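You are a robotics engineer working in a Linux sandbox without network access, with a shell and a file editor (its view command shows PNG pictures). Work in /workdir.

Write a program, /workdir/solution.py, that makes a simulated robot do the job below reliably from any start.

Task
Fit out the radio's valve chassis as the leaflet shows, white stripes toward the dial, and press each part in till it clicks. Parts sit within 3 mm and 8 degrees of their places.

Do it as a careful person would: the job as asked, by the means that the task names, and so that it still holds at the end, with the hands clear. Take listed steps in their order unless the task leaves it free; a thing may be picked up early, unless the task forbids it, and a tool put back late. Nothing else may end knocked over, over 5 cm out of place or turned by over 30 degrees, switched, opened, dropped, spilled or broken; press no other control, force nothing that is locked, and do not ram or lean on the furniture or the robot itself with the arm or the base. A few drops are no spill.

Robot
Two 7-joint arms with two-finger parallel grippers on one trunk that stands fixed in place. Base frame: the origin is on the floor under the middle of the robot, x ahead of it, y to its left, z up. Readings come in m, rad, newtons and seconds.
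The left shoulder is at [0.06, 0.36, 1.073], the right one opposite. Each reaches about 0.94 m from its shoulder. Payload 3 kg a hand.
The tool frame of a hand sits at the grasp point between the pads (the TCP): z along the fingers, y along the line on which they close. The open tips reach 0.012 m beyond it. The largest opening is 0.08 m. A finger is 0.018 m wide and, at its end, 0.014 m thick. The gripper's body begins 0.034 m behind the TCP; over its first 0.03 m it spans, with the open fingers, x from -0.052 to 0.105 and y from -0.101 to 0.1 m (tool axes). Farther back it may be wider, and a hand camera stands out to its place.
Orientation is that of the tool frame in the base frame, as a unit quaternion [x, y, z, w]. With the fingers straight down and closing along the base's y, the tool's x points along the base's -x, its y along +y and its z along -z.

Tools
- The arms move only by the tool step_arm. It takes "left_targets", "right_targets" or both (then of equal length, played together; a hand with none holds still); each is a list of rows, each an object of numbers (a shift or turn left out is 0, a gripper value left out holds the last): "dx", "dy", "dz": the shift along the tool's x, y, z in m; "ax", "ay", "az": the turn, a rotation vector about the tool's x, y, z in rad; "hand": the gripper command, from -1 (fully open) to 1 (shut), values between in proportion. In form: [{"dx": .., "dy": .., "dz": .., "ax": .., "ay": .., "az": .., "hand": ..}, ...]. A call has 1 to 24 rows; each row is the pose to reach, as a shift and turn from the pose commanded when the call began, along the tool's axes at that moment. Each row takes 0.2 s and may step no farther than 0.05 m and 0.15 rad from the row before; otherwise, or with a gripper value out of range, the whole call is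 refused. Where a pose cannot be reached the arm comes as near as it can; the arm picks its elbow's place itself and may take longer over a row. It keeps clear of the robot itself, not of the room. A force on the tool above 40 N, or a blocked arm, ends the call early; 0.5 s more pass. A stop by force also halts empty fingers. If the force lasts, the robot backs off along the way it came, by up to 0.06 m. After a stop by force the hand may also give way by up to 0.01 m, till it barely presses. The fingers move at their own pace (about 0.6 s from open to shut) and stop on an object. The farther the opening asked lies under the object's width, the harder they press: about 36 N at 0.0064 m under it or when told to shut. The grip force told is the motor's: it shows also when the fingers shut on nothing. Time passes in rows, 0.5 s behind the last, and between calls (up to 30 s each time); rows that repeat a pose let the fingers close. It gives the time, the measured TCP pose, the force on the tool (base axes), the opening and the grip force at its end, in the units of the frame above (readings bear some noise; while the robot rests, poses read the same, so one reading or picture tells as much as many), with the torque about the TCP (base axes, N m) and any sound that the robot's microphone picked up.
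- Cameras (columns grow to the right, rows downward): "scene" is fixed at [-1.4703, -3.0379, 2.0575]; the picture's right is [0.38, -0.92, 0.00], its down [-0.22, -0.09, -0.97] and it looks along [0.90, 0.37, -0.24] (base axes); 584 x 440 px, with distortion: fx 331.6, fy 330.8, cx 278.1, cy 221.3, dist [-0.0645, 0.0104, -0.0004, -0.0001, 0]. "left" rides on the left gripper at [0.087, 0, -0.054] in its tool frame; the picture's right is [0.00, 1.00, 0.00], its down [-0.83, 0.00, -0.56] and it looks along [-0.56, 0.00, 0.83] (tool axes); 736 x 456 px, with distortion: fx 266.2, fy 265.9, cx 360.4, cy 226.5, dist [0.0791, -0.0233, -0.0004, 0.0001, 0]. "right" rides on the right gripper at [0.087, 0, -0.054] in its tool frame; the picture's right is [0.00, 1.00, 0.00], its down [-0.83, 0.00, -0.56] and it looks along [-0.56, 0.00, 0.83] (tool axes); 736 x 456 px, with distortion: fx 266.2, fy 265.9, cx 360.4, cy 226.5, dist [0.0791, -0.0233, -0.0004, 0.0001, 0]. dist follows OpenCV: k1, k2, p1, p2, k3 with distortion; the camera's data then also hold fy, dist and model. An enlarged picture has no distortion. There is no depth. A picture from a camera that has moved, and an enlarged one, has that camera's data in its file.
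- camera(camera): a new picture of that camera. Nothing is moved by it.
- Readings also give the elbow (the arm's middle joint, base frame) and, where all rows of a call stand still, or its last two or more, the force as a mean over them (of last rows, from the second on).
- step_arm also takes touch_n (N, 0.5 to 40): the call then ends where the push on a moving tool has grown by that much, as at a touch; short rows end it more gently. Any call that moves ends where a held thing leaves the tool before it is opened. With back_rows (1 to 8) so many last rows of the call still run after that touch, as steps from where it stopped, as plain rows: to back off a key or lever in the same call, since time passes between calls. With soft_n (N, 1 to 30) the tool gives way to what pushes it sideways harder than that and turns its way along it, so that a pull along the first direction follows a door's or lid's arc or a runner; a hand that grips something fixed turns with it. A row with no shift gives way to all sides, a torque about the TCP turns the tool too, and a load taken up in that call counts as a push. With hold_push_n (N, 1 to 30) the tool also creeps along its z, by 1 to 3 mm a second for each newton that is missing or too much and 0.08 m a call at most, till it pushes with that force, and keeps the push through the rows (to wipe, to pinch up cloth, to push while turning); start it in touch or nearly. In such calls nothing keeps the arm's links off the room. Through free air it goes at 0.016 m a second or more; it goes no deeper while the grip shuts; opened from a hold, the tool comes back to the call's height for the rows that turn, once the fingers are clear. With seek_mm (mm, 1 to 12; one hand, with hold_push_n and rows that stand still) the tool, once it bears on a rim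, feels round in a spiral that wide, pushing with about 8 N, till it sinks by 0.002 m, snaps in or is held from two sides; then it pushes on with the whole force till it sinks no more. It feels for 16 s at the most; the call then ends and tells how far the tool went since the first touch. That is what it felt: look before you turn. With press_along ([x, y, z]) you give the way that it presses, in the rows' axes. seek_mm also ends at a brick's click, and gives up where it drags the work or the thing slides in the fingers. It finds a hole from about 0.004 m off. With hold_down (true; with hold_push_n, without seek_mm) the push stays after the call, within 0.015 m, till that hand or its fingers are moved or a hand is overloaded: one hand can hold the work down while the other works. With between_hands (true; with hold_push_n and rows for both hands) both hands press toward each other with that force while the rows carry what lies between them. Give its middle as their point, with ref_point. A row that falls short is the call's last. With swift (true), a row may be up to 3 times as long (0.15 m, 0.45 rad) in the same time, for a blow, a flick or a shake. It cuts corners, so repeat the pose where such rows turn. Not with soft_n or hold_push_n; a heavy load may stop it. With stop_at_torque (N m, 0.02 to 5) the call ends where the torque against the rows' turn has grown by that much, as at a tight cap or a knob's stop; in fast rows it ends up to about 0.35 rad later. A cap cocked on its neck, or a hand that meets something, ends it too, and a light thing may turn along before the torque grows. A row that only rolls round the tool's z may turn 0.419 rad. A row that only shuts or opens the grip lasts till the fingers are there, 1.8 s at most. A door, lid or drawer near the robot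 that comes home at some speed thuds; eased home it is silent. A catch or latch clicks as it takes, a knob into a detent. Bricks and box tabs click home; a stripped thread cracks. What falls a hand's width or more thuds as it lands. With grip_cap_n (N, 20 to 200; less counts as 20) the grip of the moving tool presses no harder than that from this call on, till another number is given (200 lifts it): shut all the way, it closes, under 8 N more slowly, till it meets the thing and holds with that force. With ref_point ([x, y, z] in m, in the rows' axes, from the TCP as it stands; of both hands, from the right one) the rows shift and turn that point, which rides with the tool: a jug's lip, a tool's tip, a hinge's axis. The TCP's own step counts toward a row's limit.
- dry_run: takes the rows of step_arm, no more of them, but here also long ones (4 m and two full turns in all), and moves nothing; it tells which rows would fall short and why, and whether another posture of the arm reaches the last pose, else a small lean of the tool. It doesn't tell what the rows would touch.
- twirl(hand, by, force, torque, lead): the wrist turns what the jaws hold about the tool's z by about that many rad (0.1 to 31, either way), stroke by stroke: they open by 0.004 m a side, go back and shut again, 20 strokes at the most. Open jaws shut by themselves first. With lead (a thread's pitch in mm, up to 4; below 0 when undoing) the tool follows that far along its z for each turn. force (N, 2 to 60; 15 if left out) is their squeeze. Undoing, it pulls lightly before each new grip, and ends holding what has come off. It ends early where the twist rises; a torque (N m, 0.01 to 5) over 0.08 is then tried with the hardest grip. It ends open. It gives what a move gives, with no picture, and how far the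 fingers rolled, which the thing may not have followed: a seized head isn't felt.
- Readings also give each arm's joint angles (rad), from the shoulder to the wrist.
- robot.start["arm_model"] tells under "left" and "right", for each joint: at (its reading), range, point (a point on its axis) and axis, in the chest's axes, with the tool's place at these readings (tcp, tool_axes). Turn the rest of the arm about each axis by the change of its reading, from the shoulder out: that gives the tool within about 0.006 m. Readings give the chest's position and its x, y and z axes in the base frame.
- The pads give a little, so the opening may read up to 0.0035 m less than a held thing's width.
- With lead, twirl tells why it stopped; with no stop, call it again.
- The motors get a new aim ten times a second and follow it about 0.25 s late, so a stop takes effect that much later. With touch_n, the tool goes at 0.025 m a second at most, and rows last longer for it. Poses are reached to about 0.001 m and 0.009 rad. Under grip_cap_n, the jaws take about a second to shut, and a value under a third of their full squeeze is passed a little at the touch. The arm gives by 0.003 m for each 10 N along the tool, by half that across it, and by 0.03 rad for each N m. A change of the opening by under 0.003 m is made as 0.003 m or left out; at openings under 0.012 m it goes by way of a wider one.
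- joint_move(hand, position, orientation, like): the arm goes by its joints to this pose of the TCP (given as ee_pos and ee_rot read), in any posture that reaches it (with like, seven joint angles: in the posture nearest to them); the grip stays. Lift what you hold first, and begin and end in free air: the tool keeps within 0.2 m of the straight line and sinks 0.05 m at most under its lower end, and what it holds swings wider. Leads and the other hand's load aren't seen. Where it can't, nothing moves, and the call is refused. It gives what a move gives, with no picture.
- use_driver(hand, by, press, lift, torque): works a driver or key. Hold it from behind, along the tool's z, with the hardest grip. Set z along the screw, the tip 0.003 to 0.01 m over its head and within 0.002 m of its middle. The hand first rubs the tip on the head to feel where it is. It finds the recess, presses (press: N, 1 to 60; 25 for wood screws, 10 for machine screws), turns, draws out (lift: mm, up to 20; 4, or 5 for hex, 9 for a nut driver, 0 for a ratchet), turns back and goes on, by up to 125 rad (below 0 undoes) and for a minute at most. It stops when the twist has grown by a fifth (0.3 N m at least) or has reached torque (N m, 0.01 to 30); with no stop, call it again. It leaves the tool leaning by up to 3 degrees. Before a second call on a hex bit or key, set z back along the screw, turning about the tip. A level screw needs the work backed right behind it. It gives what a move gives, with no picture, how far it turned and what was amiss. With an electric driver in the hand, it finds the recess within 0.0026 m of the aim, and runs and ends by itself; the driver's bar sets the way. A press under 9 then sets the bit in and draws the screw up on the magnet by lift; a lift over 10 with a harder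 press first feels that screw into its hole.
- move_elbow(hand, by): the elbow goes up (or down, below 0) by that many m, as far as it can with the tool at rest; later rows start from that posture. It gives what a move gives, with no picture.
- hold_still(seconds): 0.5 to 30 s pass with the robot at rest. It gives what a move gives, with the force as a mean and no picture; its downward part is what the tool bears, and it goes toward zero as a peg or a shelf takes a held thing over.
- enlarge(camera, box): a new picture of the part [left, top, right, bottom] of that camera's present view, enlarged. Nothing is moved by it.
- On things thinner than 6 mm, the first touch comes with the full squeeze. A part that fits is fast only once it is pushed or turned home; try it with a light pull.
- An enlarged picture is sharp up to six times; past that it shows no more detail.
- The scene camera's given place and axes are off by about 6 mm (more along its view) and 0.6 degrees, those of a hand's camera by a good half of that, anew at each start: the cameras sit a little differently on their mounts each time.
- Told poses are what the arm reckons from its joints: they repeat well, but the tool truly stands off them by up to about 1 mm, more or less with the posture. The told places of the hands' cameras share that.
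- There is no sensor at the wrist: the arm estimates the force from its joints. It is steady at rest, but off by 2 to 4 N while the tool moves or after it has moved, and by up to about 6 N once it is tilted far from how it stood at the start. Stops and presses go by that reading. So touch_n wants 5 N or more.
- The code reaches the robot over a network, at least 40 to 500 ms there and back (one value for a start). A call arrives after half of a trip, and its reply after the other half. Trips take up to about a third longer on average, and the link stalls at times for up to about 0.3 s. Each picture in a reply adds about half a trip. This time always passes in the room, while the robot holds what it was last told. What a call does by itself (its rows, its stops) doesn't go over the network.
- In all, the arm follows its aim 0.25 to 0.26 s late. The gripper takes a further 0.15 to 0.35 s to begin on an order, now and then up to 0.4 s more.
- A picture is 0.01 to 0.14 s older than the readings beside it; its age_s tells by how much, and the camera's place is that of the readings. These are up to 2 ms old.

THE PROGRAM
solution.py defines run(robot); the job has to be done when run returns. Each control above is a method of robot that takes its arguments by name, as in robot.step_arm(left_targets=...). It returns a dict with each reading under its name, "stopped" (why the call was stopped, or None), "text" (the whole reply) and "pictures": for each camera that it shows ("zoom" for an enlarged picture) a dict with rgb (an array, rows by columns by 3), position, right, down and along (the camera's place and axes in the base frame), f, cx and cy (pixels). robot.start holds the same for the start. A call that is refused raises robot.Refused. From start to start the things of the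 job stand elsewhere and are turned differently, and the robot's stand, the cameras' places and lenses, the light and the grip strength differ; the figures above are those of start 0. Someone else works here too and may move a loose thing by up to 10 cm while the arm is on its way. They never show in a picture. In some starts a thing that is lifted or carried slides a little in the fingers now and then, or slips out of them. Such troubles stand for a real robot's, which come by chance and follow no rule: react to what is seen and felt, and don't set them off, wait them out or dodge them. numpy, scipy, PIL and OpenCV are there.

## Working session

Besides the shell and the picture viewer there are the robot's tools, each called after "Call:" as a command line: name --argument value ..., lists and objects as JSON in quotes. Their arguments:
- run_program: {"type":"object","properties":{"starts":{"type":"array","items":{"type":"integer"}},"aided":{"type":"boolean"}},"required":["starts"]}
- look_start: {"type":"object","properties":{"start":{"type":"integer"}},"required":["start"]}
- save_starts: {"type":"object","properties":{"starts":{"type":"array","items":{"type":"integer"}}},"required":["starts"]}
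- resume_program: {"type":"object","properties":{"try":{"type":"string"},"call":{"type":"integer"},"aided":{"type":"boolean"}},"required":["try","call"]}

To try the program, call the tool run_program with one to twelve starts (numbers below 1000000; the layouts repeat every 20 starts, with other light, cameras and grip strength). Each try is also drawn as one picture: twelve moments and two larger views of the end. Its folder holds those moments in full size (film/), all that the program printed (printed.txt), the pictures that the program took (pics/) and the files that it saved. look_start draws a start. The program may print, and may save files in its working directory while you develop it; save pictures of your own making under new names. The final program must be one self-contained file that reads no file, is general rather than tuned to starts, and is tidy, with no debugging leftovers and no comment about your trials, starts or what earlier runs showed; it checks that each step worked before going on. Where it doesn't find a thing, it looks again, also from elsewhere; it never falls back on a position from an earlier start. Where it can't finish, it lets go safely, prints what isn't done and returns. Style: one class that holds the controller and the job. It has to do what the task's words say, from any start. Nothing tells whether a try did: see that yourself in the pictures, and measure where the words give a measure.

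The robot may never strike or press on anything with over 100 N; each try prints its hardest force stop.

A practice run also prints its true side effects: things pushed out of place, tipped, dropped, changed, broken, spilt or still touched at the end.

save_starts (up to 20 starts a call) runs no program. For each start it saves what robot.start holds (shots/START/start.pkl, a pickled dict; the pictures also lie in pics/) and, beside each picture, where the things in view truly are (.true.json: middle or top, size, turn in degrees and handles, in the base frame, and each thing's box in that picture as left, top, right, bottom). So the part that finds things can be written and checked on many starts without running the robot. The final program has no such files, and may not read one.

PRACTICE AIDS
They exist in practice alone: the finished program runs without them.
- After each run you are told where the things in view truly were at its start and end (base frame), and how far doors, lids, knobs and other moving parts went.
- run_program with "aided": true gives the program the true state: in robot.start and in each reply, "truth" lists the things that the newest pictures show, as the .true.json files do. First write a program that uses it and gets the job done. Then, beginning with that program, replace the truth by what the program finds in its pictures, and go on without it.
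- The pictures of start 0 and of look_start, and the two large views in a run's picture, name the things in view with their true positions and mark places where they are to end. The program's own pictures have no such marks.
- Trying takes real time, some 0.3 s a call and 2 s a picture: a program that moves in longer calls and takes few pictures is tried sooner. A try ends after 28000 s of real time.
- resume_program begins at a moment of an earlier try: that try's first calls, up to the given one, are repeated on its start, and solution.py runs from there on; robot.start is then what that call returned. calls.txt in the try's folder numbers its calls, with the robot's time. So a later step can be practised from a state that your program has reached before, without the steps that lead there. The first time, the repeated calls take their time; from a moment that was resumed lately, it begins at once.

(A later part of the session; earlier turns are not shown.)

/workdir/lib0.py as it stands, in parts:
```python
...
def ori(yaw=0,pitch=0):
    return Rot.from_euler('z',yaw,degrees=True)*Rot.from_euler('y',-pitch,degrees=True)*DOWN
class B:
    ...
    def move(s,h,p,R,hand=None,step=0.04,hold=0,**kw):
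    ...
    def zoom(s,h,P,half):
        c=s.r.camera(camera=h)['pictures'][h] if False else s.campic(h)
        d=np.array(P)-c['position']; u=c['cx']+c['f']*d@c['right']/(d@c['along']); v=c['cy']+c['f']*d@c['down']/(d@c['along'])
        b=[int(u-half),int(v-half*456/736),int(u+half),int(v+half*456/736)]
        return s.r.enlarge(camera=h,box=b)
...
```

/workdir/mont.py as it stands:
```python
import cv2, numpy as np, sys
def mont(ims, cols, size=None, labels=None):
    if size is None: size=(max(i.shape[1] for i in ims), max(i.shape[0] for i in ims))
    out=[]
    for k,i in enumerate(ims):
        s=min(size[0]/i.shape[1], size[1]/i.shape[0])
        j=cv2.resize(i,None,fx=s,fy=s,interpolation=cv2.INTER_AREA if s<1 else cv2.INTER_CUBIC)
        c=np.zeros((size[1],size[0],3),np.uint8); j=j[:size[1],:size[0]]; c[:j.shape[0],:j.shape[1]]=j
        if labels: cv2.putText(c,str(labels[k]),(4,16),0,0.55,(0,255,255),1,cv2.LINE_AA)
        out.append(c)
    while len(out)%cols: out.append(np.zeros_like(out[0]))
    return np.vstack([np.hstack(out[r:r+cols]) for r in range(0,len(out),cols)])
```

View /workdir/v/a.png

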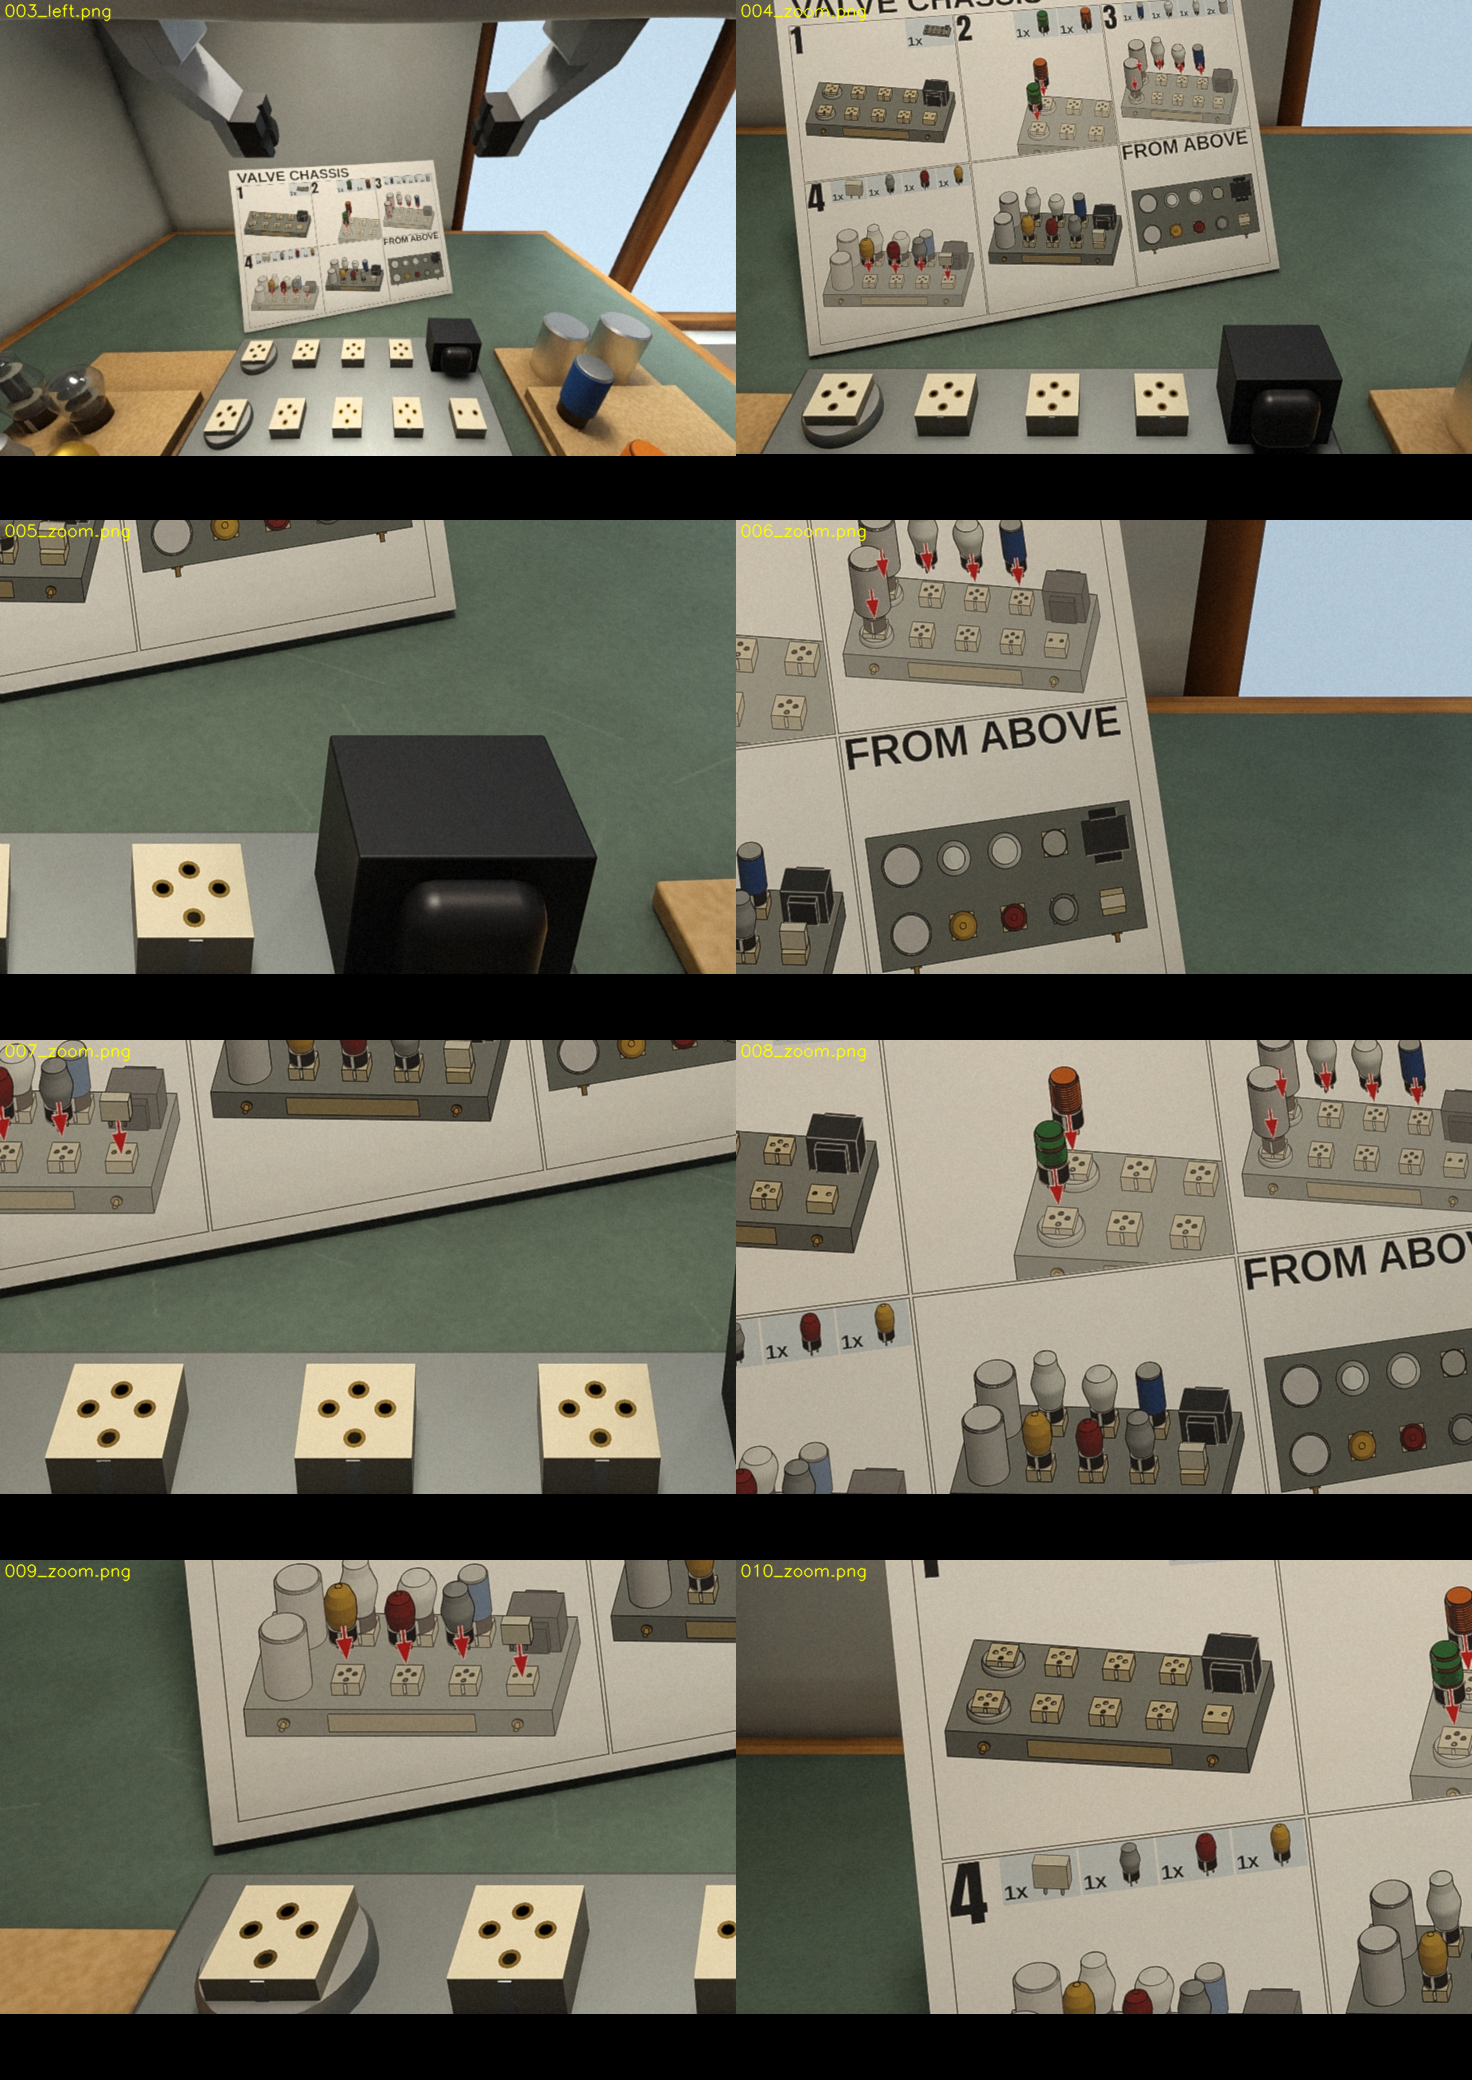

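View /workdir/v/b.png

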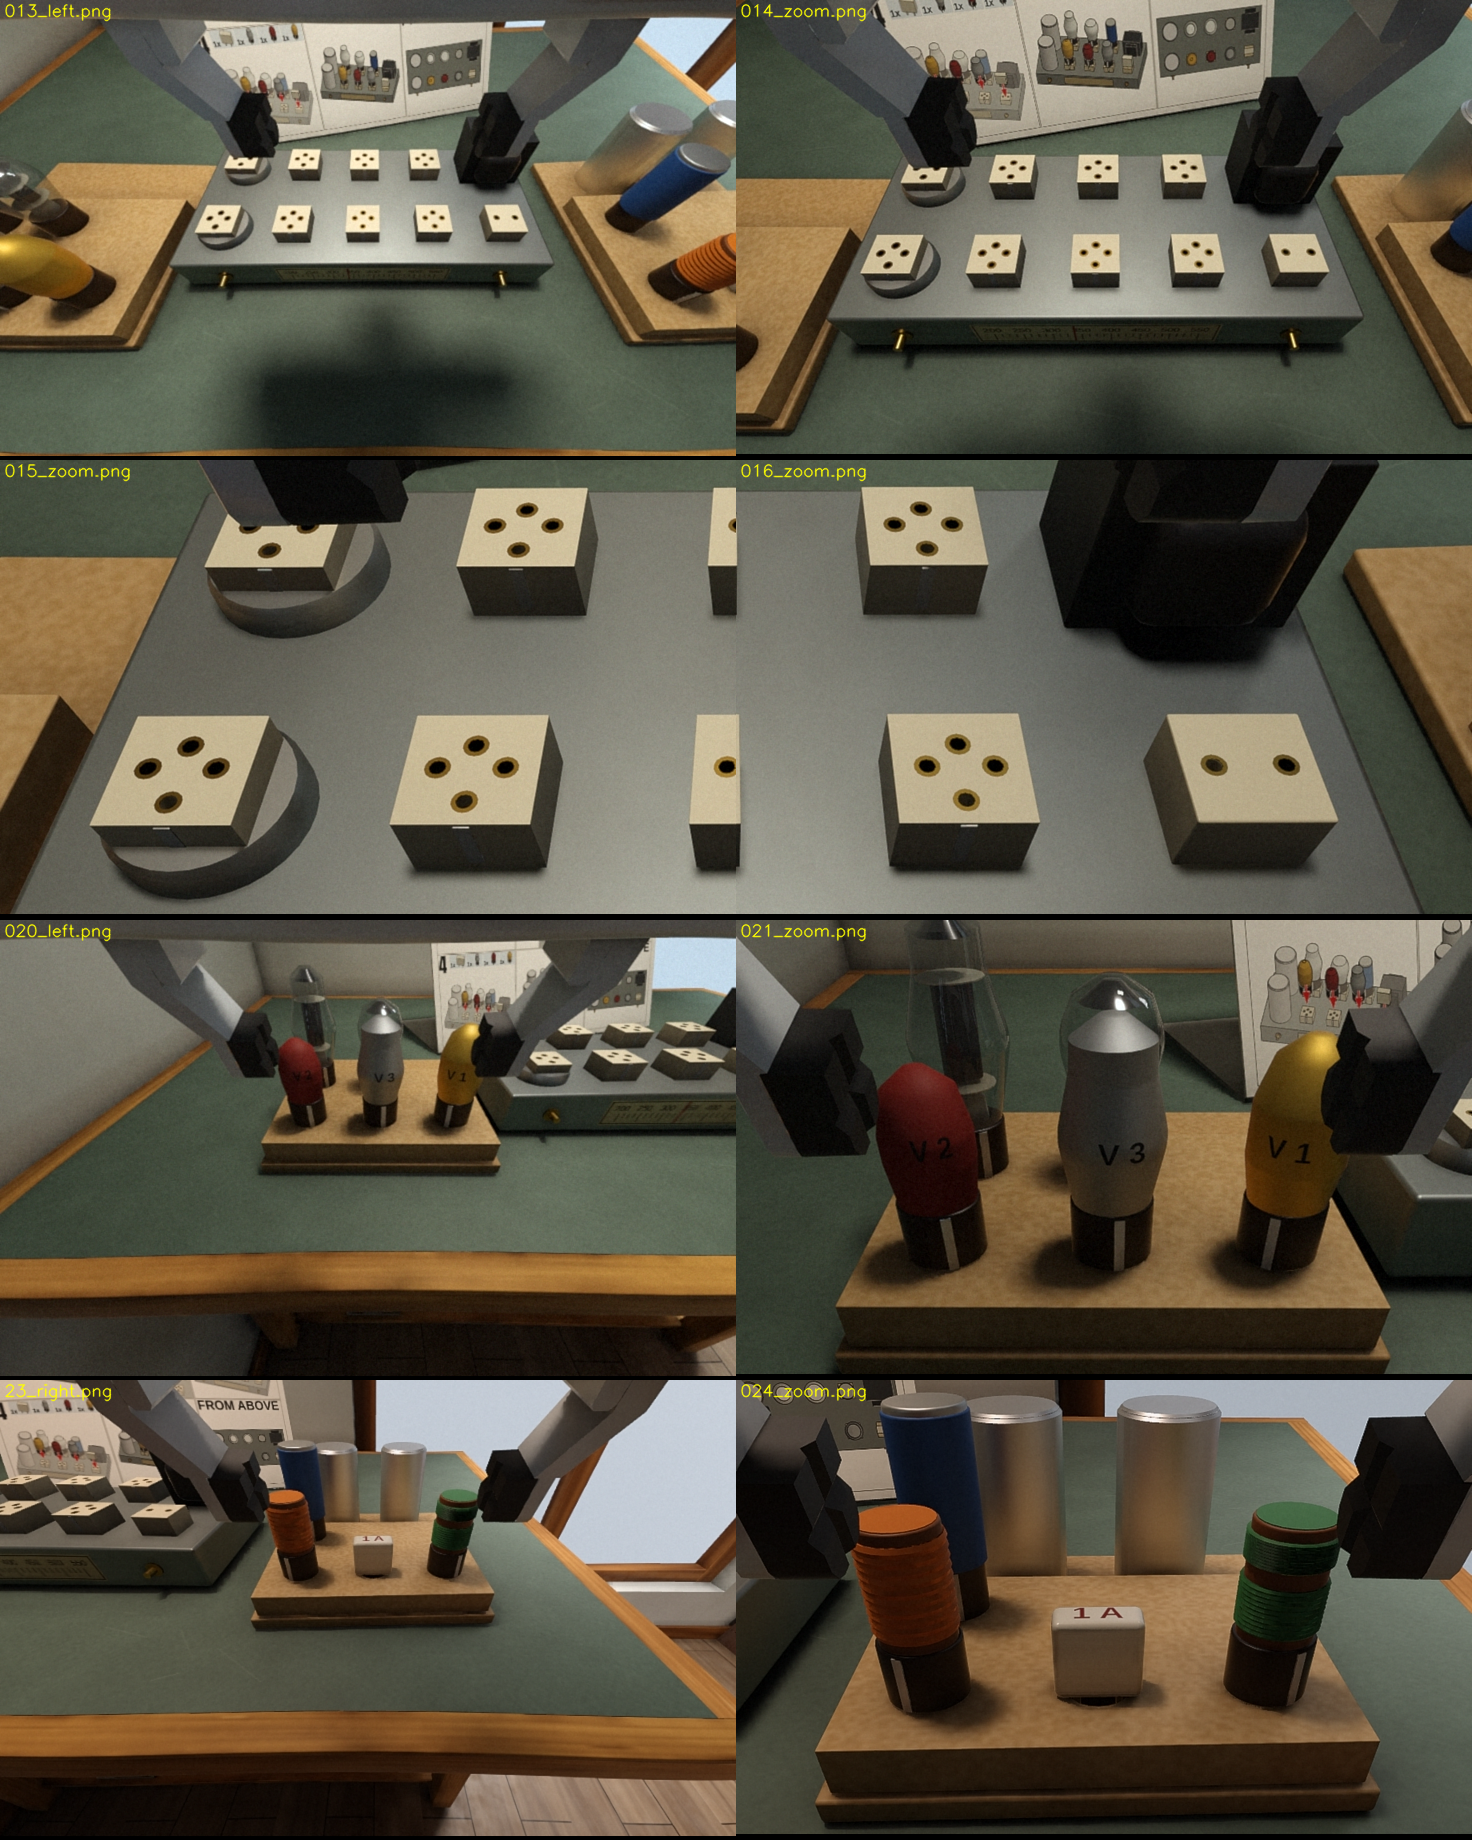

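```bash
cd /workdir
cat lib0.py > solution.py; cat >> solution.py <<'E'
def run(robot):
    b=B(robot)
    log=[]
    def shot(h,P,half,tag):
        r=b.zoom(h,P,half); log.append(dict(tag=tag,h=h,pic=r['pictures']['zoom'],last={k:v for k,v in b.last.items() if k not in('pictures',)}))
    r=b.move('right',[0.5,-0.35,1.1],ori())
    C=np.array([0.785,0.133,0.795])
    for p,yaw,pitch in [([0.68,0.13,1.0],0,0),([0.66,0.25,0.98],-30,10),([0.66,0.02,0.98],30,10),([0.74,0.13,0.97],0,-12),([0.64,0.13,0.90],0,20),([0.72,0.28,0.97],-60,0)]:
        r=b.move('left',p,ori(yaw,pitch),hold=2)
        print(r['left_ee_pos'],r['left_joint angles'])
        shot('left',C+[0,0.07,0],110,'ch'); shot('left',C-[0,0.07,0],110,'ch')
    b.move('left',[0.6,0.25,1.0],ori(0,0))
    # gripper seen from the other hand
    b.move('left',[0.55,0.10,1.0],ori(0,0),hand=0)
    r=b.move('right',[0.55,-0.16,1.0],ori(90,45))
    print(r['right_ee_pos'],r['right_ee_rot'])
    robot.camera(camera='right')
    shot('right',[0.52,0.1,1.05],130,'grip')
    b.move('left',[0.55,0.14,1.0],ori(-90,0),hand=0)
    shot('right',[0.55,0.14,1.05],130,'grip')
    b.move('left',[0.55,0.14,1.0],ori(90,0),hand=0)
    shot('right',[0.55,0.14,1.05],130,'grip')
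    b.move('left',[0.55,0.24,1.0],ori(0,0),hand=0)
    # pick gold
    g=np.array([0.688,0.370,0.825]); R=ori(-26,20)
    b.move('left',g+[0,0,0.15],R,hand=-0.3)
    b.move('left',g+[0,0,0.05],R)
    r=b.move('left',g,R,step=0.015,touch_n=8); print(r['text'])
    shot('left',g-[0,0,0.02],160,'pre')
    r=b.move('left',g,R,hand=1,hold=5); print(r['text'])
    shot('left',g-[0,0,0.02],160,'grip')
    r=b.move('left',g+[0,0,0.12],R,step=0.015); print(r['text'])
    robot.camera(camera='left')
    shot('left',g+[0,0,0.12-0.05],90,'held')
    b.move('left',[0.58,0.10,1.07],ori(0,20))
    shot('left',np.array([0.58,0.10,1.07-0.05]),70,'held')
    shot('right',np.array([0.58,0.10,1.07-0.02]),70,'heldside')
    b.move('left',[0.56,0.0,1.12],ori(0,20))
    shot('right',np.array([0.56,0.0,1.12-0.05]),70,'heldside')
    pickle.dump(log,open('log.pkl','wb'))
E
```

```text
(no output)
```

Call:
run_program --starts '[1]' --aided true

```text
start 1: the program ran to its end; ended at 50 s after 44 calls; force stops 0; side effects: radio gold is still touched; picture: runs/005_start1/film.png
truly, at the start (base frame, m): valve chassis middle [0.781, 0.133, 0.79], turned -90.0 degrees; gold radio valve middle [0.688, 0.37, 0.805], turned -116.0 degrees; red radio valve middle [0.689, 0.502, 0.8], turned -71.0 degrees; grey radio valve middle [0.688, 0.436, 0.808], turned -81.0 degrees; tall clear radio valve middle [0.762, 0.501, 0.818], turned -61.0 degrees; round clear radio valve middle [0.761, 0.435, 0.806], turned -106.0 degrees; green coil middle [0.696, -0.274, 0.797], turned -63.0 degrees; orange coil middle [0.691, -0.142, 0.797], turned -108.0 degrees; blue capacitor middle [0.764, -0.14, 0.806], turned -73.0 degrees; white fuse plug middle [0.693, -0.208, 0.78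], turned -88.0 degrees; screening can middle [0.839, -0.163, 0.798], turned -88.0 degrees; screening can middle [0.842, -0.243, 0.798], turned -88.0 degrees; coil board middle [0.766, -0.206, 0.756], turned -88.0 degrees; valve board middle [0.761, 0.435, 0.756], turned -91.0 degrees
truly, at the end (base frame, m): valve chassis middle [0.781, 0.133, 0.79], turned -90.0 degrees; gold radio valve middle [0.561, 0.001, 1.096], turned -90.0 degrees; red radio valve middle [0.689, 0.502, 0.8], turned -71.0 degrees; grey radio valve middle [0.688, 0.437, 0.808], turned -80.0 degrees; tall clear radio valve middle [0.762, 0.501, 0.818], turned -61.0 degrees; round clear radio valve middle [0.761, 0.435, 0.806], turned -106.0 degrees; green coil middle [0.696, -0.274, 0.797], turned -63.0 degrees; orange coil middle [0.691, -0.142, 0.797], turned -108.0 degrees; blue capacitor middle [0.764, -0.14, 0.806], turned -73.0 degrees; white fuse plug middle [0.693, -0.208, 0.78], turned -88.0 degrees; screening can middle [0.839, -0.163, 0.798], turned -88.0 degrees; screening can middle [0.842, -0.243, 0.798], turned -88.0 degrees; coil board middle [0.766, -0.206, 0.756], turned -88.0 degrees
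t_joint angles: [-0.253, 0.541, 0.239, 2.122, 0.223, 0.192, -0.737]
left_elbow: [0.2891, 0.3989, 1.3019]
right_ee_pos: [0.5503, -0.1596, 1.0001]
right_ee_rot: [0.653, -0.653, -0.272, -0.271]
right_ft_force: [-0.1, -1.1, -0.4]
right_moment: [0.18, -0.11, -0.01]
right_width: 0.08
right_finger_force: 0.0
right_joint angles: [0.508, 0.026, -0.309, 2.321, 1.049, 0.942, -2.089]
right_elbow: [0.1482, -0.34, 1.387]
left joints allow a turn about the tool's z of: [3.84, -3.316]
chest position: [-0.0002, 0.0, 1.0732]
chest axes: [[1.0, 0.0, 0.0], [0.0, 1.0, 0.0001], [0.0, -0.0001, 1.0]]
head pan, tilt: [0.187, 0.606]
stopped in row 4 (left hand): the force on the tool changed by as much as was asked; the commanded pose now lies on the row's line, as far along as the tool got
time: 43.7
left_ee_pos: [0.6886, 0.3703, 0.8314]
left_ee_rot: [0.222, 0.959, -0.029, 0.172]
left_ft_force: [1.8, -2.0, 13.5]
left_mean force: [1.94, -1.73, 13.64]
left_moment: [0.88, 0.21, -0.13]
left_width: 0.0348
left_finger_force: 33.8
left_joint angles: [-0.236, 0.543, 0.223, 2.128, 0.218, 0.171, -0.724]
left_elbow: [0.29, 0.3961, 1.3021]
right_ee_pos: [0.55, -0.1596, 1.0002]
right_ee_rot: [0.653, -0.653, -0.272, -0.271]
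right_ft_force: [0.0, -1.0, -0.5]
right_mean force: [-0.06, -0.99, -0.5]
right_moment: [0.17, -0.11, -0.02]
right_width: 0.08
right_finger_force: 0.1
right_joint angles: [0.508, 0.026, -0.309, 2.32, 1.049, 0.942, -2.089]
right_elbow: [0.1482, -0.34, 1.387]
left joints allow a turn about the tool's z of: [3.84, -3.316]
chest position: [-0.0004, -0.0001, 1.0732]
chest axes: [[1.0, 0.0, 0.0002], [0.0, 1.0, 0.0002], [-0.0002, -0.0002, 1.0]]
head pan, tilt: [0.187, 0.606]
time: 46.0
left_ee_pos: [0.6874, 0.3712, 0.9445]
left_ee_rot: [0.218, 0.96, -0.041, 0.17]
left_ft_force: [0.8, -1.3, 0.5]
left_moment: [0.28, 0.18, 0.11]
left_width: 0.0348
left_finger_force: 34.1
left_joint angles: [-0.278, 0.297, 0.255, 2.143, 0.234, 0.412, -0.691]
left_elbow: [0.2279, 0.3861, 1.3518]
right_ee_pos: [0.5503, -0.1594, 1.0001]
right_ee_rot: [0.653, -0.652, -0.273, -0.271]
right_ft_force: [0.2, -1.1, -0.7]
right_moment: [0.19, -0.06, 0.01]
right_width: 0.08
right_finger_force: 0.0
right_joint angles: [0.508, 0.026, -0.309, 2.321, 1.049, 0.942, -2.089]
right_elbow: [0.1482, -0.34, 1.387]
left joints allow a turn about the tool's z of: [3.84, -2.967]
chest position: [-0.0001, 0.0002, 1.0732]
chest axes: [[1.0, 0.0, -0.0001], [0.0, 1.0, -0.0001], [0.0001, 0.0001, 1.0]]
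head pan, tilt: [0.187, 0.606]
```

```bash
cd /workdir; ls runs/005_start1; python3 -c "
import cv2,pickle
from mont import mont
L=pickle.load(open('runs/005_start1/log.pkl','rb'))
ims=[l['pic']['rgb'][::-1,::-1,::-1].copy() for l in L]
cv2.imwrite('v/a.png',mont(ims[:12],3,(560,350),[i for i,l in enumerate(L[:12])]))
cv2.imwrite('v/b.png',mont(ims[12:],3,(640,400),[l['tag'] for l in L[12:]]))
"
```

```text
calls.txt
film
film.png
log.pkl
pics
printed.txt
solution.py
```

View /workdir/v/b.png

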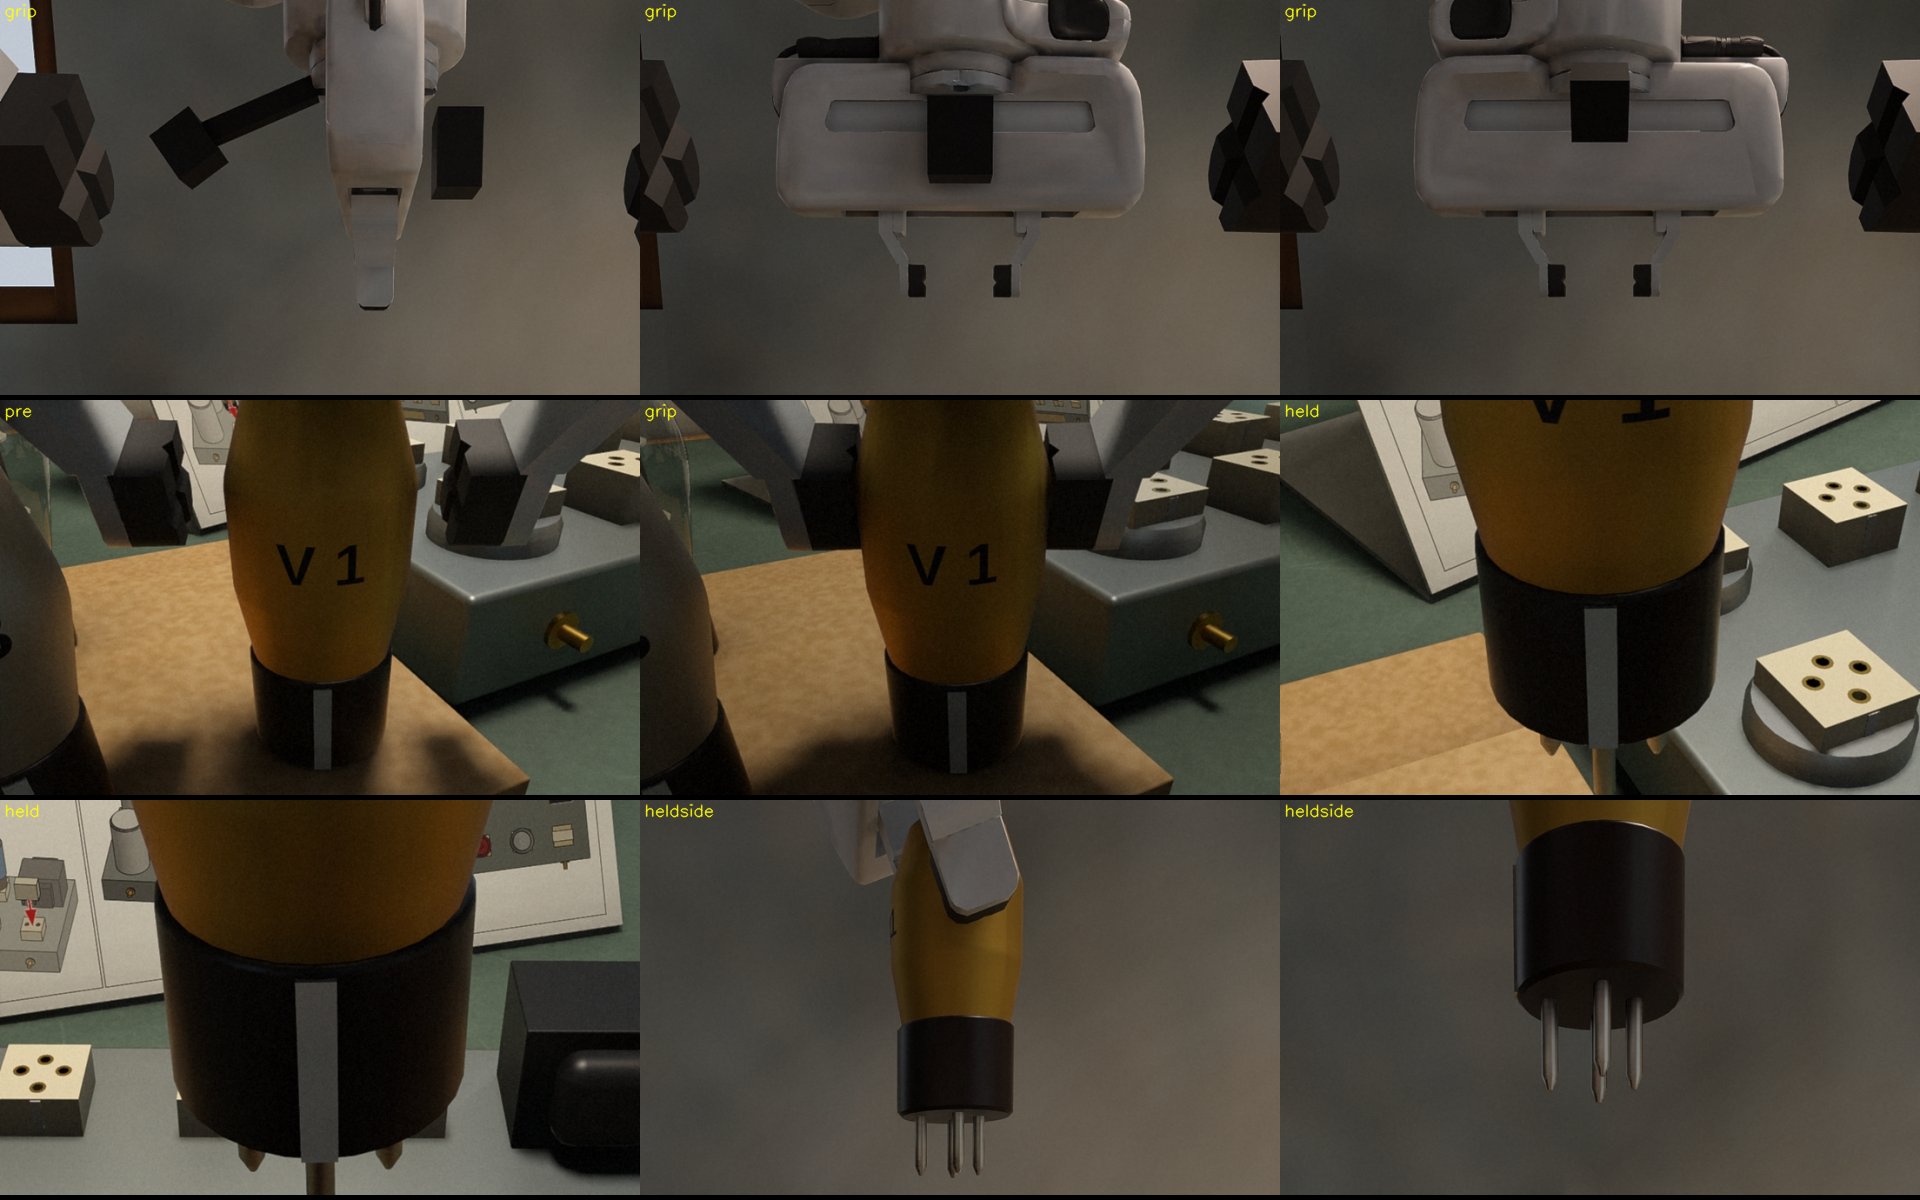

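```bash
cd /workdir; cat > ba.py <<'E'
import cv2,pickle,numpy as np
from scipy.spatial.transform import Rotation as Rot
from scipy.optimize import least_squares
np.set_printoptions(precision=2,suppress=True,linewidth=200)
L=pickle.load(open('runs/005_start1/log.pkl','rb'))[:12]
def blobs(p):
    g=cv2.GaussianBlur(p['rgb'].astype(np.float32)[...,2],(0,0),0.7)
    cl=cv2.morphologyEx(g,cv2.MORPH_CLOSE,cv2.getStructuringElement(cv2.MORPH_ELLIPSE,(35,35)))
    m=((g<0.6*cl)&(cl>90)).astype(np.uint8)
    n,lab,st,cen=cv2.connectedComponentsWithStats(m)
    out=[]
    for i in range(1,n):
        if 30<st[i,4]<900 and st[i,4]>0.68*st[i,2]*st[i,3] and max(st[i,2:4])<2.6*min(st[i,2:4]): out.append(cen[i])
    return np.array(out)
def back(p,uv,z):
    d=p['along']+np.outer((uv[:,0]-p['cx'])/p['f'],p['right'])+np.outer((uv[:,1]-p['cy'])/p['f'],p['down'])
    return p['position']+d*((z-p['position'][2])/d[:,2])[:,None]
if __name__=='__main__':
    img=np.zeros((900,1600,3),np.uint8)
    obs=[]
    for k,l in enumerate(L):
        p=l['pic'];b=blobs(p);P=back(p,b,0.796)
        print(k,len(b),p['f'],p['cx'],p['cy'],p['rgb'].shape)
        for q in P: cv2.circle(img,(int(800-(q[1]-0.133)*4500),int(450-(q[0]-0.785)*4500)),3,[(255,0,0),(0,255,0),(0,0,255),(255,255,0),(0,255,255),(255,0,255)][k//2],-1)
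    cv2.imwrite('v/a.png',img[150:750])
E
python3 ba.py
```

```text
0 28 888.5 172.9 194.2 (454, 736, 3)
1 22 895.8 547.7 192.3 (454, 736, 3)
2 30 887.0 308.2 210.6 (454, 736, 3)
3 26 897.8 599.9 92.6 (454, 736, 3)
4 33 897.8 141.9 92.6 (454, 736, 3)
5 26 893.1 437.2 212.1 (454, 736, 3)
6 18 894.7 136.2 172.3 (454, 736, 3)
7 13 895.2 579.9 172.4 (454, 736, 3)
8 21 898.3 141.7 95.9 (454, 736, 3)
9 18 892.1 582.3 95.2 (454, 736, 3)
10 28 894.2 317.3 152.5 (454, 736, 3)
11 22 905.3 493.9 -77.2 (454, 736, 3)
```

View /workdir/v/a.png

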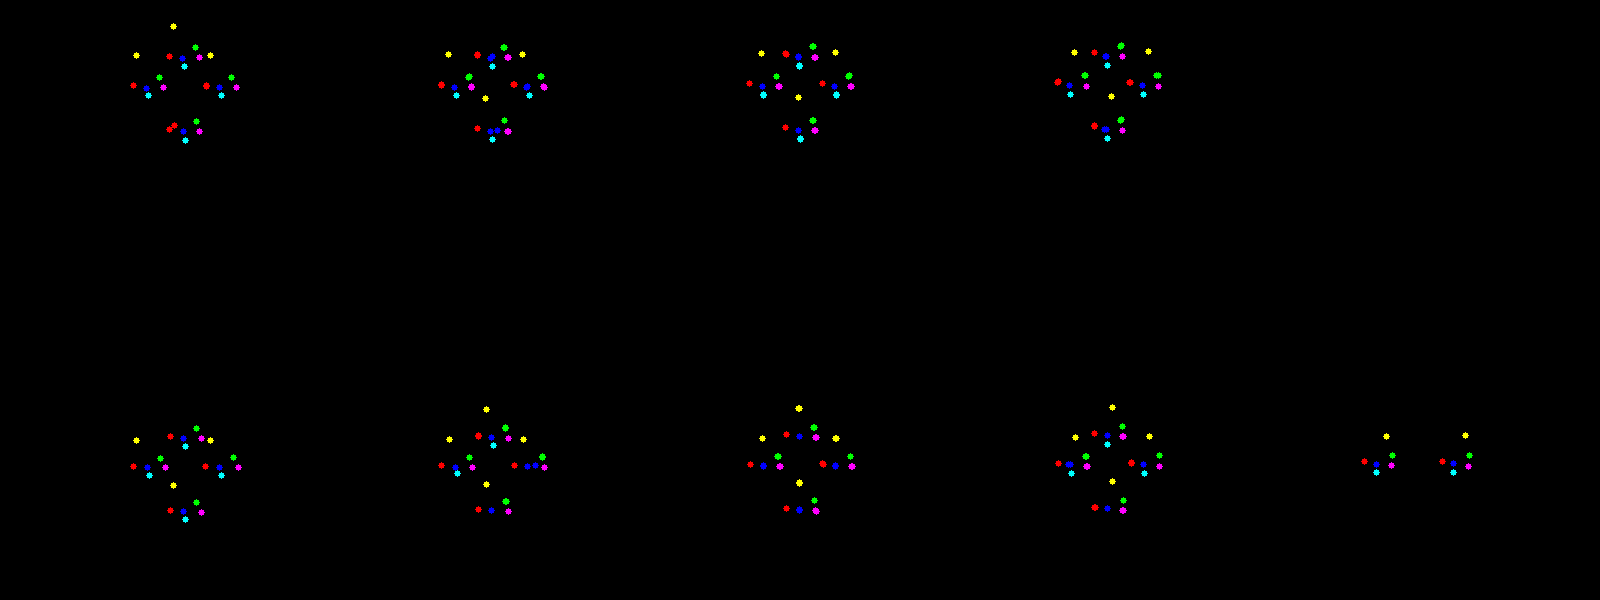

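```bash
cd /workdir; cat > ba2.py <<'E'
from ba import *
def pattern(g):
    dc,dr,a,b,c,fz=g
    P=[]
    for r in (-1,1):
        for col in range(5):
            if r==1 and col==4: continue
            o=np.array([r*dr/2,(2-col)*dc])
            hs=[(0,a),(0,-a),(b,0),(-c,0)] if col<4 else [(0,fz),(0,-fz)]
            P+=[np.r_[o+h,0] for h in hs]
    return np.array(P)
def cam(l,m):
    p=l['pic']; Rc=np.c_[p['right'],p['down'],p['along']]
    Rc=Rot.from_matrix(Rc).as_matrix()
    return p['position']+Rc@m[:3], Rc@Rot.from_rotvec(m[3:6]).as_matrix()
def proj(l,m,P):
    c,R=cam(l,m);q=(P-c)@R;p=l['pic']
    return q[:,:2]/q[:,2:]*p['f']+[p['cx'],p['cy']]
g0=np.array([.068,.084,.0081,.0065,.00975,.0095])
x0=np.r_[0.79,0.133,0.796,0,g0,np.zeros(6),np.zeros(36)]
obs=[]
for l in L:
    b=blobs(l['pic']);Q=back(l['pic'],b,0.796)[:,:2];P=pattern(g0)[:,:2]+x0[:2]
    best=None
    for dx in np.arange(-.012,.012,.001):
        for dy in np.arange(-.01,.01,.001):
            D=np.linalg.norm(Q[:,None]-P[None]-[dx,dy],axis=2);s=np.exp(-D.min(1)**2/.002**2).sum()
            if best is None or s>best[0]: best=(s,D)
    D=best[1];ok=D.min(1)<.002
    obs.append((b[ok],D.argmin(1)[ok]))
def res(x,w):
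    P=Rot.from_euler('z',x[3]).apply(pattern(x[4:10]))+x[:3]
    return np.concatenate([(proj(l,x[10:16],P[i]+np.cross(x[16+6*(k//2)+3:][:3],P[i]-l['pic']['position'])+x[16+6*(k//2):][:3])-b).ravel() for k,(l,(b,i)) in enumerate(zip(L,obs))]+[x[16:]*w*np.tile([1,1,1,.5,.5,.5],6)])
for w in (1e6,1e3):
    r=least_squares(res,x0,args=(w,),loss='soft_l1',x_scale=1e-3)
    print(r.x[:16]*1000,np.median(abs(r.fun[:-36])),r.fun[:-36].std());print(r.x[16:].reshape(6,6)*1000)
for l in L[::2]:
    p=l['pic'];R=Rot.from_quat(l['last']['left_ee_rot']);print(R.inv().apply(p['position']-l['last']['left_ee_pos'])*1000,R.inv().apply(p['along'])*1000)
E
python3 ba2.py
```

```text
[787.17 132.18 804.2   -3.99  67.87  83.83   7.99   6.47   9.73   8.49   0.47   1.49  -6.15  -2.07  -4.34   4.98] 0.13297130965531778 0.38489587442058104
[[ 0.  0.  0.  0. -0.  0.]
 [-0. -0. -0.  0.  0. -0.]
 [-0.  0. -0.  0.  0.  0.]
 [-0. -0. -0. -0.  0. -0.]
 [ 0.  0.  0.  0. -0.  0.]
 [ 0.  0. -0.  0. -0.  0.]]
[787.02 132.01 803.74  -2.75  68.07  84.07   8.02   6.5    9.75   8.5    0.01   1.09  -6.77  -1.8   -3.49   4.02] 0.09085680722313327 0.3377548532253057
[[ 0.06 -0.02 -0.03 -0.05  0.16  0.29]
 [ 0.01 -0.03 -0.04 -0.04  0.1  -0.11]
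 [-0.05  0.05  0.   -0.05 -0.16 -0.08]
 [-0.02 -0.13 -0.13 -0.04  0.07  0.21]
 [-0.03  0.01  0.16  0.33 -0.2  -0.14]
 [ 0.04  0.12  0.04  0.07 -0.1  -0.09]]
[ 86.8    0.33 -53.7 ] [-562.6     0.13  826.7 ]
[ 86.76   0.57 -53.7 ] [-562.81    1.5   826.49]
[ 87.02   0.54 -53.82] [-562.6    -0.39  826.74]
[ 86.55  -0.01 -53.29] [-562.92    1.47  826.53]
[ 86.61   0.64 -53.62] [-563.12    0.34  826.35]
[ 86.95   0.75 -53.69] [-562.13    0.15  826.96]
```

```bash
cd /workdir
cat lib0.py > solution.py; cat >> solution.py <<'E'
def T(r,name):
    return [t for t in r['truth'] if name in t['name']][0]
def brief(r,h='left'):
    snd=[l for l in r['text'].split('\n') if ':' not in l or 'sound' in l or 'stop' in l or 'hear' in l]
    return f"{np.round(np.array(r[h+'_ee_pos'])*1000,1)} F{r[h+'_ft_force']} w{r[h+'_width']} {[s[:150] for s in snd]}"
def run(robot):
    b=B(robot)
    log=[]
    def shot(h,P,half,tag):
        r=b.zoom(h,P,half); log.append(dict(tag=tag,h=h,pic=r['pictures']['zoom'],truth=r.get('truth'),last={k:v for k,v in b.last.items() if k not in('pictures',)})); return r
    r=b.move('right',[0.5,-0.35,1.1],ori())
    g=np.array([0.688,0.370,0.828]); R=ori(-26,40)
    b.move('left',g+[0,0,0.15],R,hand=-0.25)
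    b.move('left',g+[0,0,0.05],R)
    r=b.move('left',g,R,step=0.015,touch_n=8); print(brief(r))
    r=b.move('left',g,R,hand=1,hold=5); print(brief(r))
    r=b.move('left',g+[0,0,0.14],R,step=0.015); print(brief(r))
    r=shot('left',g+[0,0,0.14-0.055],70,'held'); print(T(r,'gold'))
    shot('left',[0.688,0.37,0.772],50,'pocket')
    S=np.array([0.745,0.200,0.804+0.072])
    b.move('left',S+[0,0,0.08],ori(0,40))
    b.move('left',S+[0,0,0.004],ori(0,40),step=0.015,hold=2)
    r=shot('left',[0.745,0.2,0.81],70,'above'); print(T(r,'gold'),brief(b.last))
    for dx,dy,dw in [(0,0,0),(0,1,0),(0,2,0),(0,3,0),(0,-1,0),(0,-2,0),(0,-3,0),(1,0,0),(2,0,0),(3,0,0),(-1,0,0),(-2,0,0),(-3,0,0),(0,0,4),(0,0,8),(0,0,-4),(0,0,-8)]:
        p=S+[dx/1000,dy/1000,0];R=ori(dw,40)
        b.move('left',p+[0,0,0.004],R,hold=2)
        r=b.move('left',p-[0,0,0.012],R,step=0.002,touch_n=5); print(dx,dy,dw,brief(r)[:70],r['stopped'] is not None)
        b.move('left',p+[0,0,0.004],R,step=0.005)
    R=ori(0,40)
    b.move('left',S+[0,0,0.004],R,hold=2)
    r=shot('left',[0.745,0.2,0.81],70,'above'); print(T(r,'gold'),brief(b.last))
    for d in np.arange(0,0.026,0.002):
        r=b.move('left',S-[0,0,d],R,hold=1); print(d,brief(r))
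        if r['stopped'] or r['left_ft_force'][2]>30: break
    r=shot('left',[0.745,0.2,0.81],70,'in'); print(T(r,'gold'))
    pickle.dump(log,open('log.pkl','wb'))
E
```

```text
(no output)
```

Call:
run_program --starts '[1]' --aided true

```text
start 1: the program crashed; ended at 11 s after 8 calls; force stops 1, the hardest at 44 N; side effects: none; picture: runs/006_start1/film.png
truly, at the start (base frame, m): valve chassis middle [0.781, 0.133, 0.79], turned -90.0 degrees; gold radio valve middle [0.688, 0.37, 0.805], turned -116.0 degrees; red radio valve middle [0.689, 0.502, 0.8], turned -71.0 degrees; grey radio valve middle [0.688, 0.436, 0.808], turned -81.0 degrees; tall clear radio valve middle [0.762, 0.501, 0.818], turned -61.0 degrees; round clear radio valve middle [0.761, 0.435, 0.806], turned -106.0 degrees; green coil middle [0.696, -0.274, 0.797], turned -63.0 degrees; orange coil middle [0.691, -0.142, 0.797], turned -108.0 degrees; blue capacitor middle [0.764, -0.14, 0.806], turned -73.0 degrees; white fuse plug middle [0.693, -0.208, 0.78], turned -88.0 degrees; screening can middle [0.839, -0.163, 0.798], turned -88.0 degrees; screening can middle [0.842, -0.243, 0.798], turned -88.0 degrees; coil board middle [0.766, -0.206, 0.756], turned -88.0 degrees; valve board middle [0.761, 0.435, 0.756], turned -91.0 degrees
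truly, at the end (base frame, m): valve chassis middle [0.781, 0.133, 0.79], turned -90.0 degrees; gold radio valve middle [0.69, 0.367, 0.805], turned -120.0 degrees; red radio valve middle [0.689, 0.502, 0.8], turned -71.0 degrees; grey radio valve middle [0.688, 0.436, 0.808], turned -81.0 degrees; tall clear radio valve middle [0.762, 0.501, 0.818], turned -61.0 degrees; round clear radio valve middle [0.761, 0.435, 0.806], turned -106.0 degrees; green coil middle [0.696, -0.274, 0.797], turned -63.0 degrees; orange coil middle [0.691, -0.142, 0.797], turned -108.0 degrees; blue capacitor middle [0.764, -0.14, 0.806], turned -73.0 degrees; white fuse plug middle [0.693, -0.208, 0.78], turned -88.0 degrees; screening can middle [0.839, -0.163, 0.798], turned -88.0 degrees; screening can middle [0.842, -0.243, 0.798], turned -88.0 degrees; valve board middle [0.761, 0.435, 0.756], turned -91.0 degrees; radio leaflet middle [1.063, 0.158, 0.873], turned -75.0 degrees
[687.9 369.8 844.9] F[-0.2, -2.0, 1.9] w0.0499 ["stopped in row 4 (left hand): the force on the tool changed by as much as was asked; the commanded pose now lies on the row's line, as far along as th"]
[689.2 370.3 842. ] F[0.4, -1.7, 2.5] w0.0432 ['stops so far: 1, the hardest at 44 N', 'stopped in row 3 (left hand): the force on the tool passed its limit at 44 N (the readings are from after the stop); the commanded pose is now the mea']
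[687.8 370.5 966.9] F[2.1, -1.4, 1.5] w0.0429 ['stops so far: 1, the hardest at 44 N']
{'name': 'gold radio valve', 'centre': [0.69, 0.367, 0.805], 'size': [0.036, 0.036, 0.098], 'yaw': -120.0, 'tilt': 0, 'foot_top_z': [0.756, 0.854]}
Traceback (most recent call last):
  File "solution.py", line 54, in run
    shot('left',[0.688,0.37,0.772],50,'pocket')
    ~~~~^^^^^^^^^^^^^^^^^^^^^^^^^^^^^^^^^^^^^^^
  File "solution.py", line 45, in shot
    r=b.zoom(h,P,half); log.append(dict(tag=tag,h=h,pic=r['pictures']['zoom'],truth=r.get('truth'),last={k:v for k,v in b.last.items() if k not in('pictures',)})); return r
  File "solution.py", line 32, in zoom
    return s.r.enlarge(camera=h,box=b)
           ~~~~~~~~~~~^^^^^^^^^^^^^^^^
Refused: -70 is not a number from 0 to 456
```

```bash
cd /workdir; d=$(ls -d runs/*|tail -1); cat $d/printed.txt | cut -c1-260;  python3 -c "
import cv2,pickle
from mont import mont
L=pickle.load(open('$d/log.pkl','rb'))
ims=[l['pic']['rgb'][::-1,::-1,::-1].copy() for l in L]
cv2.imwrite('v/b.png',mont(ims,3,(640,400),[l['tag'] for l in L]))
"
```

```text
[687.9 369.8 844.9] F[-0.2, -2.0, 1.9] w0.0499 ["stopped in row 4 (left hand): the force on the tool changed by as much as was asked; the commanded pose now lies on the row's line, as far along as th"]
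[689.2 370.3 842. ] F[0.4, -1.7, 2.5] w0.0432 ['stops so far: 1, the hardest at 44 N', 'stopped in row 3 (left hand): the force on the tool passed its limit at 44 N (the readings are from after the stop); the commanded pose is now the mea']
[687.8 370.5 966.9] F[2.1, -1.4, 1.5] w0.0429 ['stops so far: 1, the hardest at 44 N']
{'name': 'gold radio valve', 'centre': [0.69, 0.367, 0.805], 'size': [0.036, 0.036, 0.098], 'yaw': -120.0, 'tilt': 0, 'foot_top_z': [0.756, 0.854]}
Traceback (most recent call last):
  File "solution.py", line 54, in run
    shot('left',[0.688,0.37,0.772],50,'pocket')
    ~~~~^^^^^^^^^^^^^^^^^^^^^^^^^^^^^^^^^^^^^^^
  File "solution.py", line 45, in shot
    r=b.zoom(h,P,half); log.append(dict(tag=tag,h=h,pic=r['pictures']['zoom'],truth=r.get('truth'),last={k:v for k,v in b.last.items() if k not in('pictures',)})); return r
  File "solution.py", line 32, in zoom
    return s.r.enlarge(camera=h,box=b)
           ~~~~~~~~~~~^^^^^^^^^^^^^^^^
Refused: -70 is not a number from 0 to 456
Traceback (most recent call last):
  File "<string>", line 4, in <module>
    L=pickle.load(open('runs/006_start1/log.pkl','rb'))
                  ~~~~^^^^^^^^^^^^^^^^^^^^^^^^^^^^^^^^
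FileNotFoundError: [Errno 2] No such file or directory: 'runs/006_start1/log.pkl'
```

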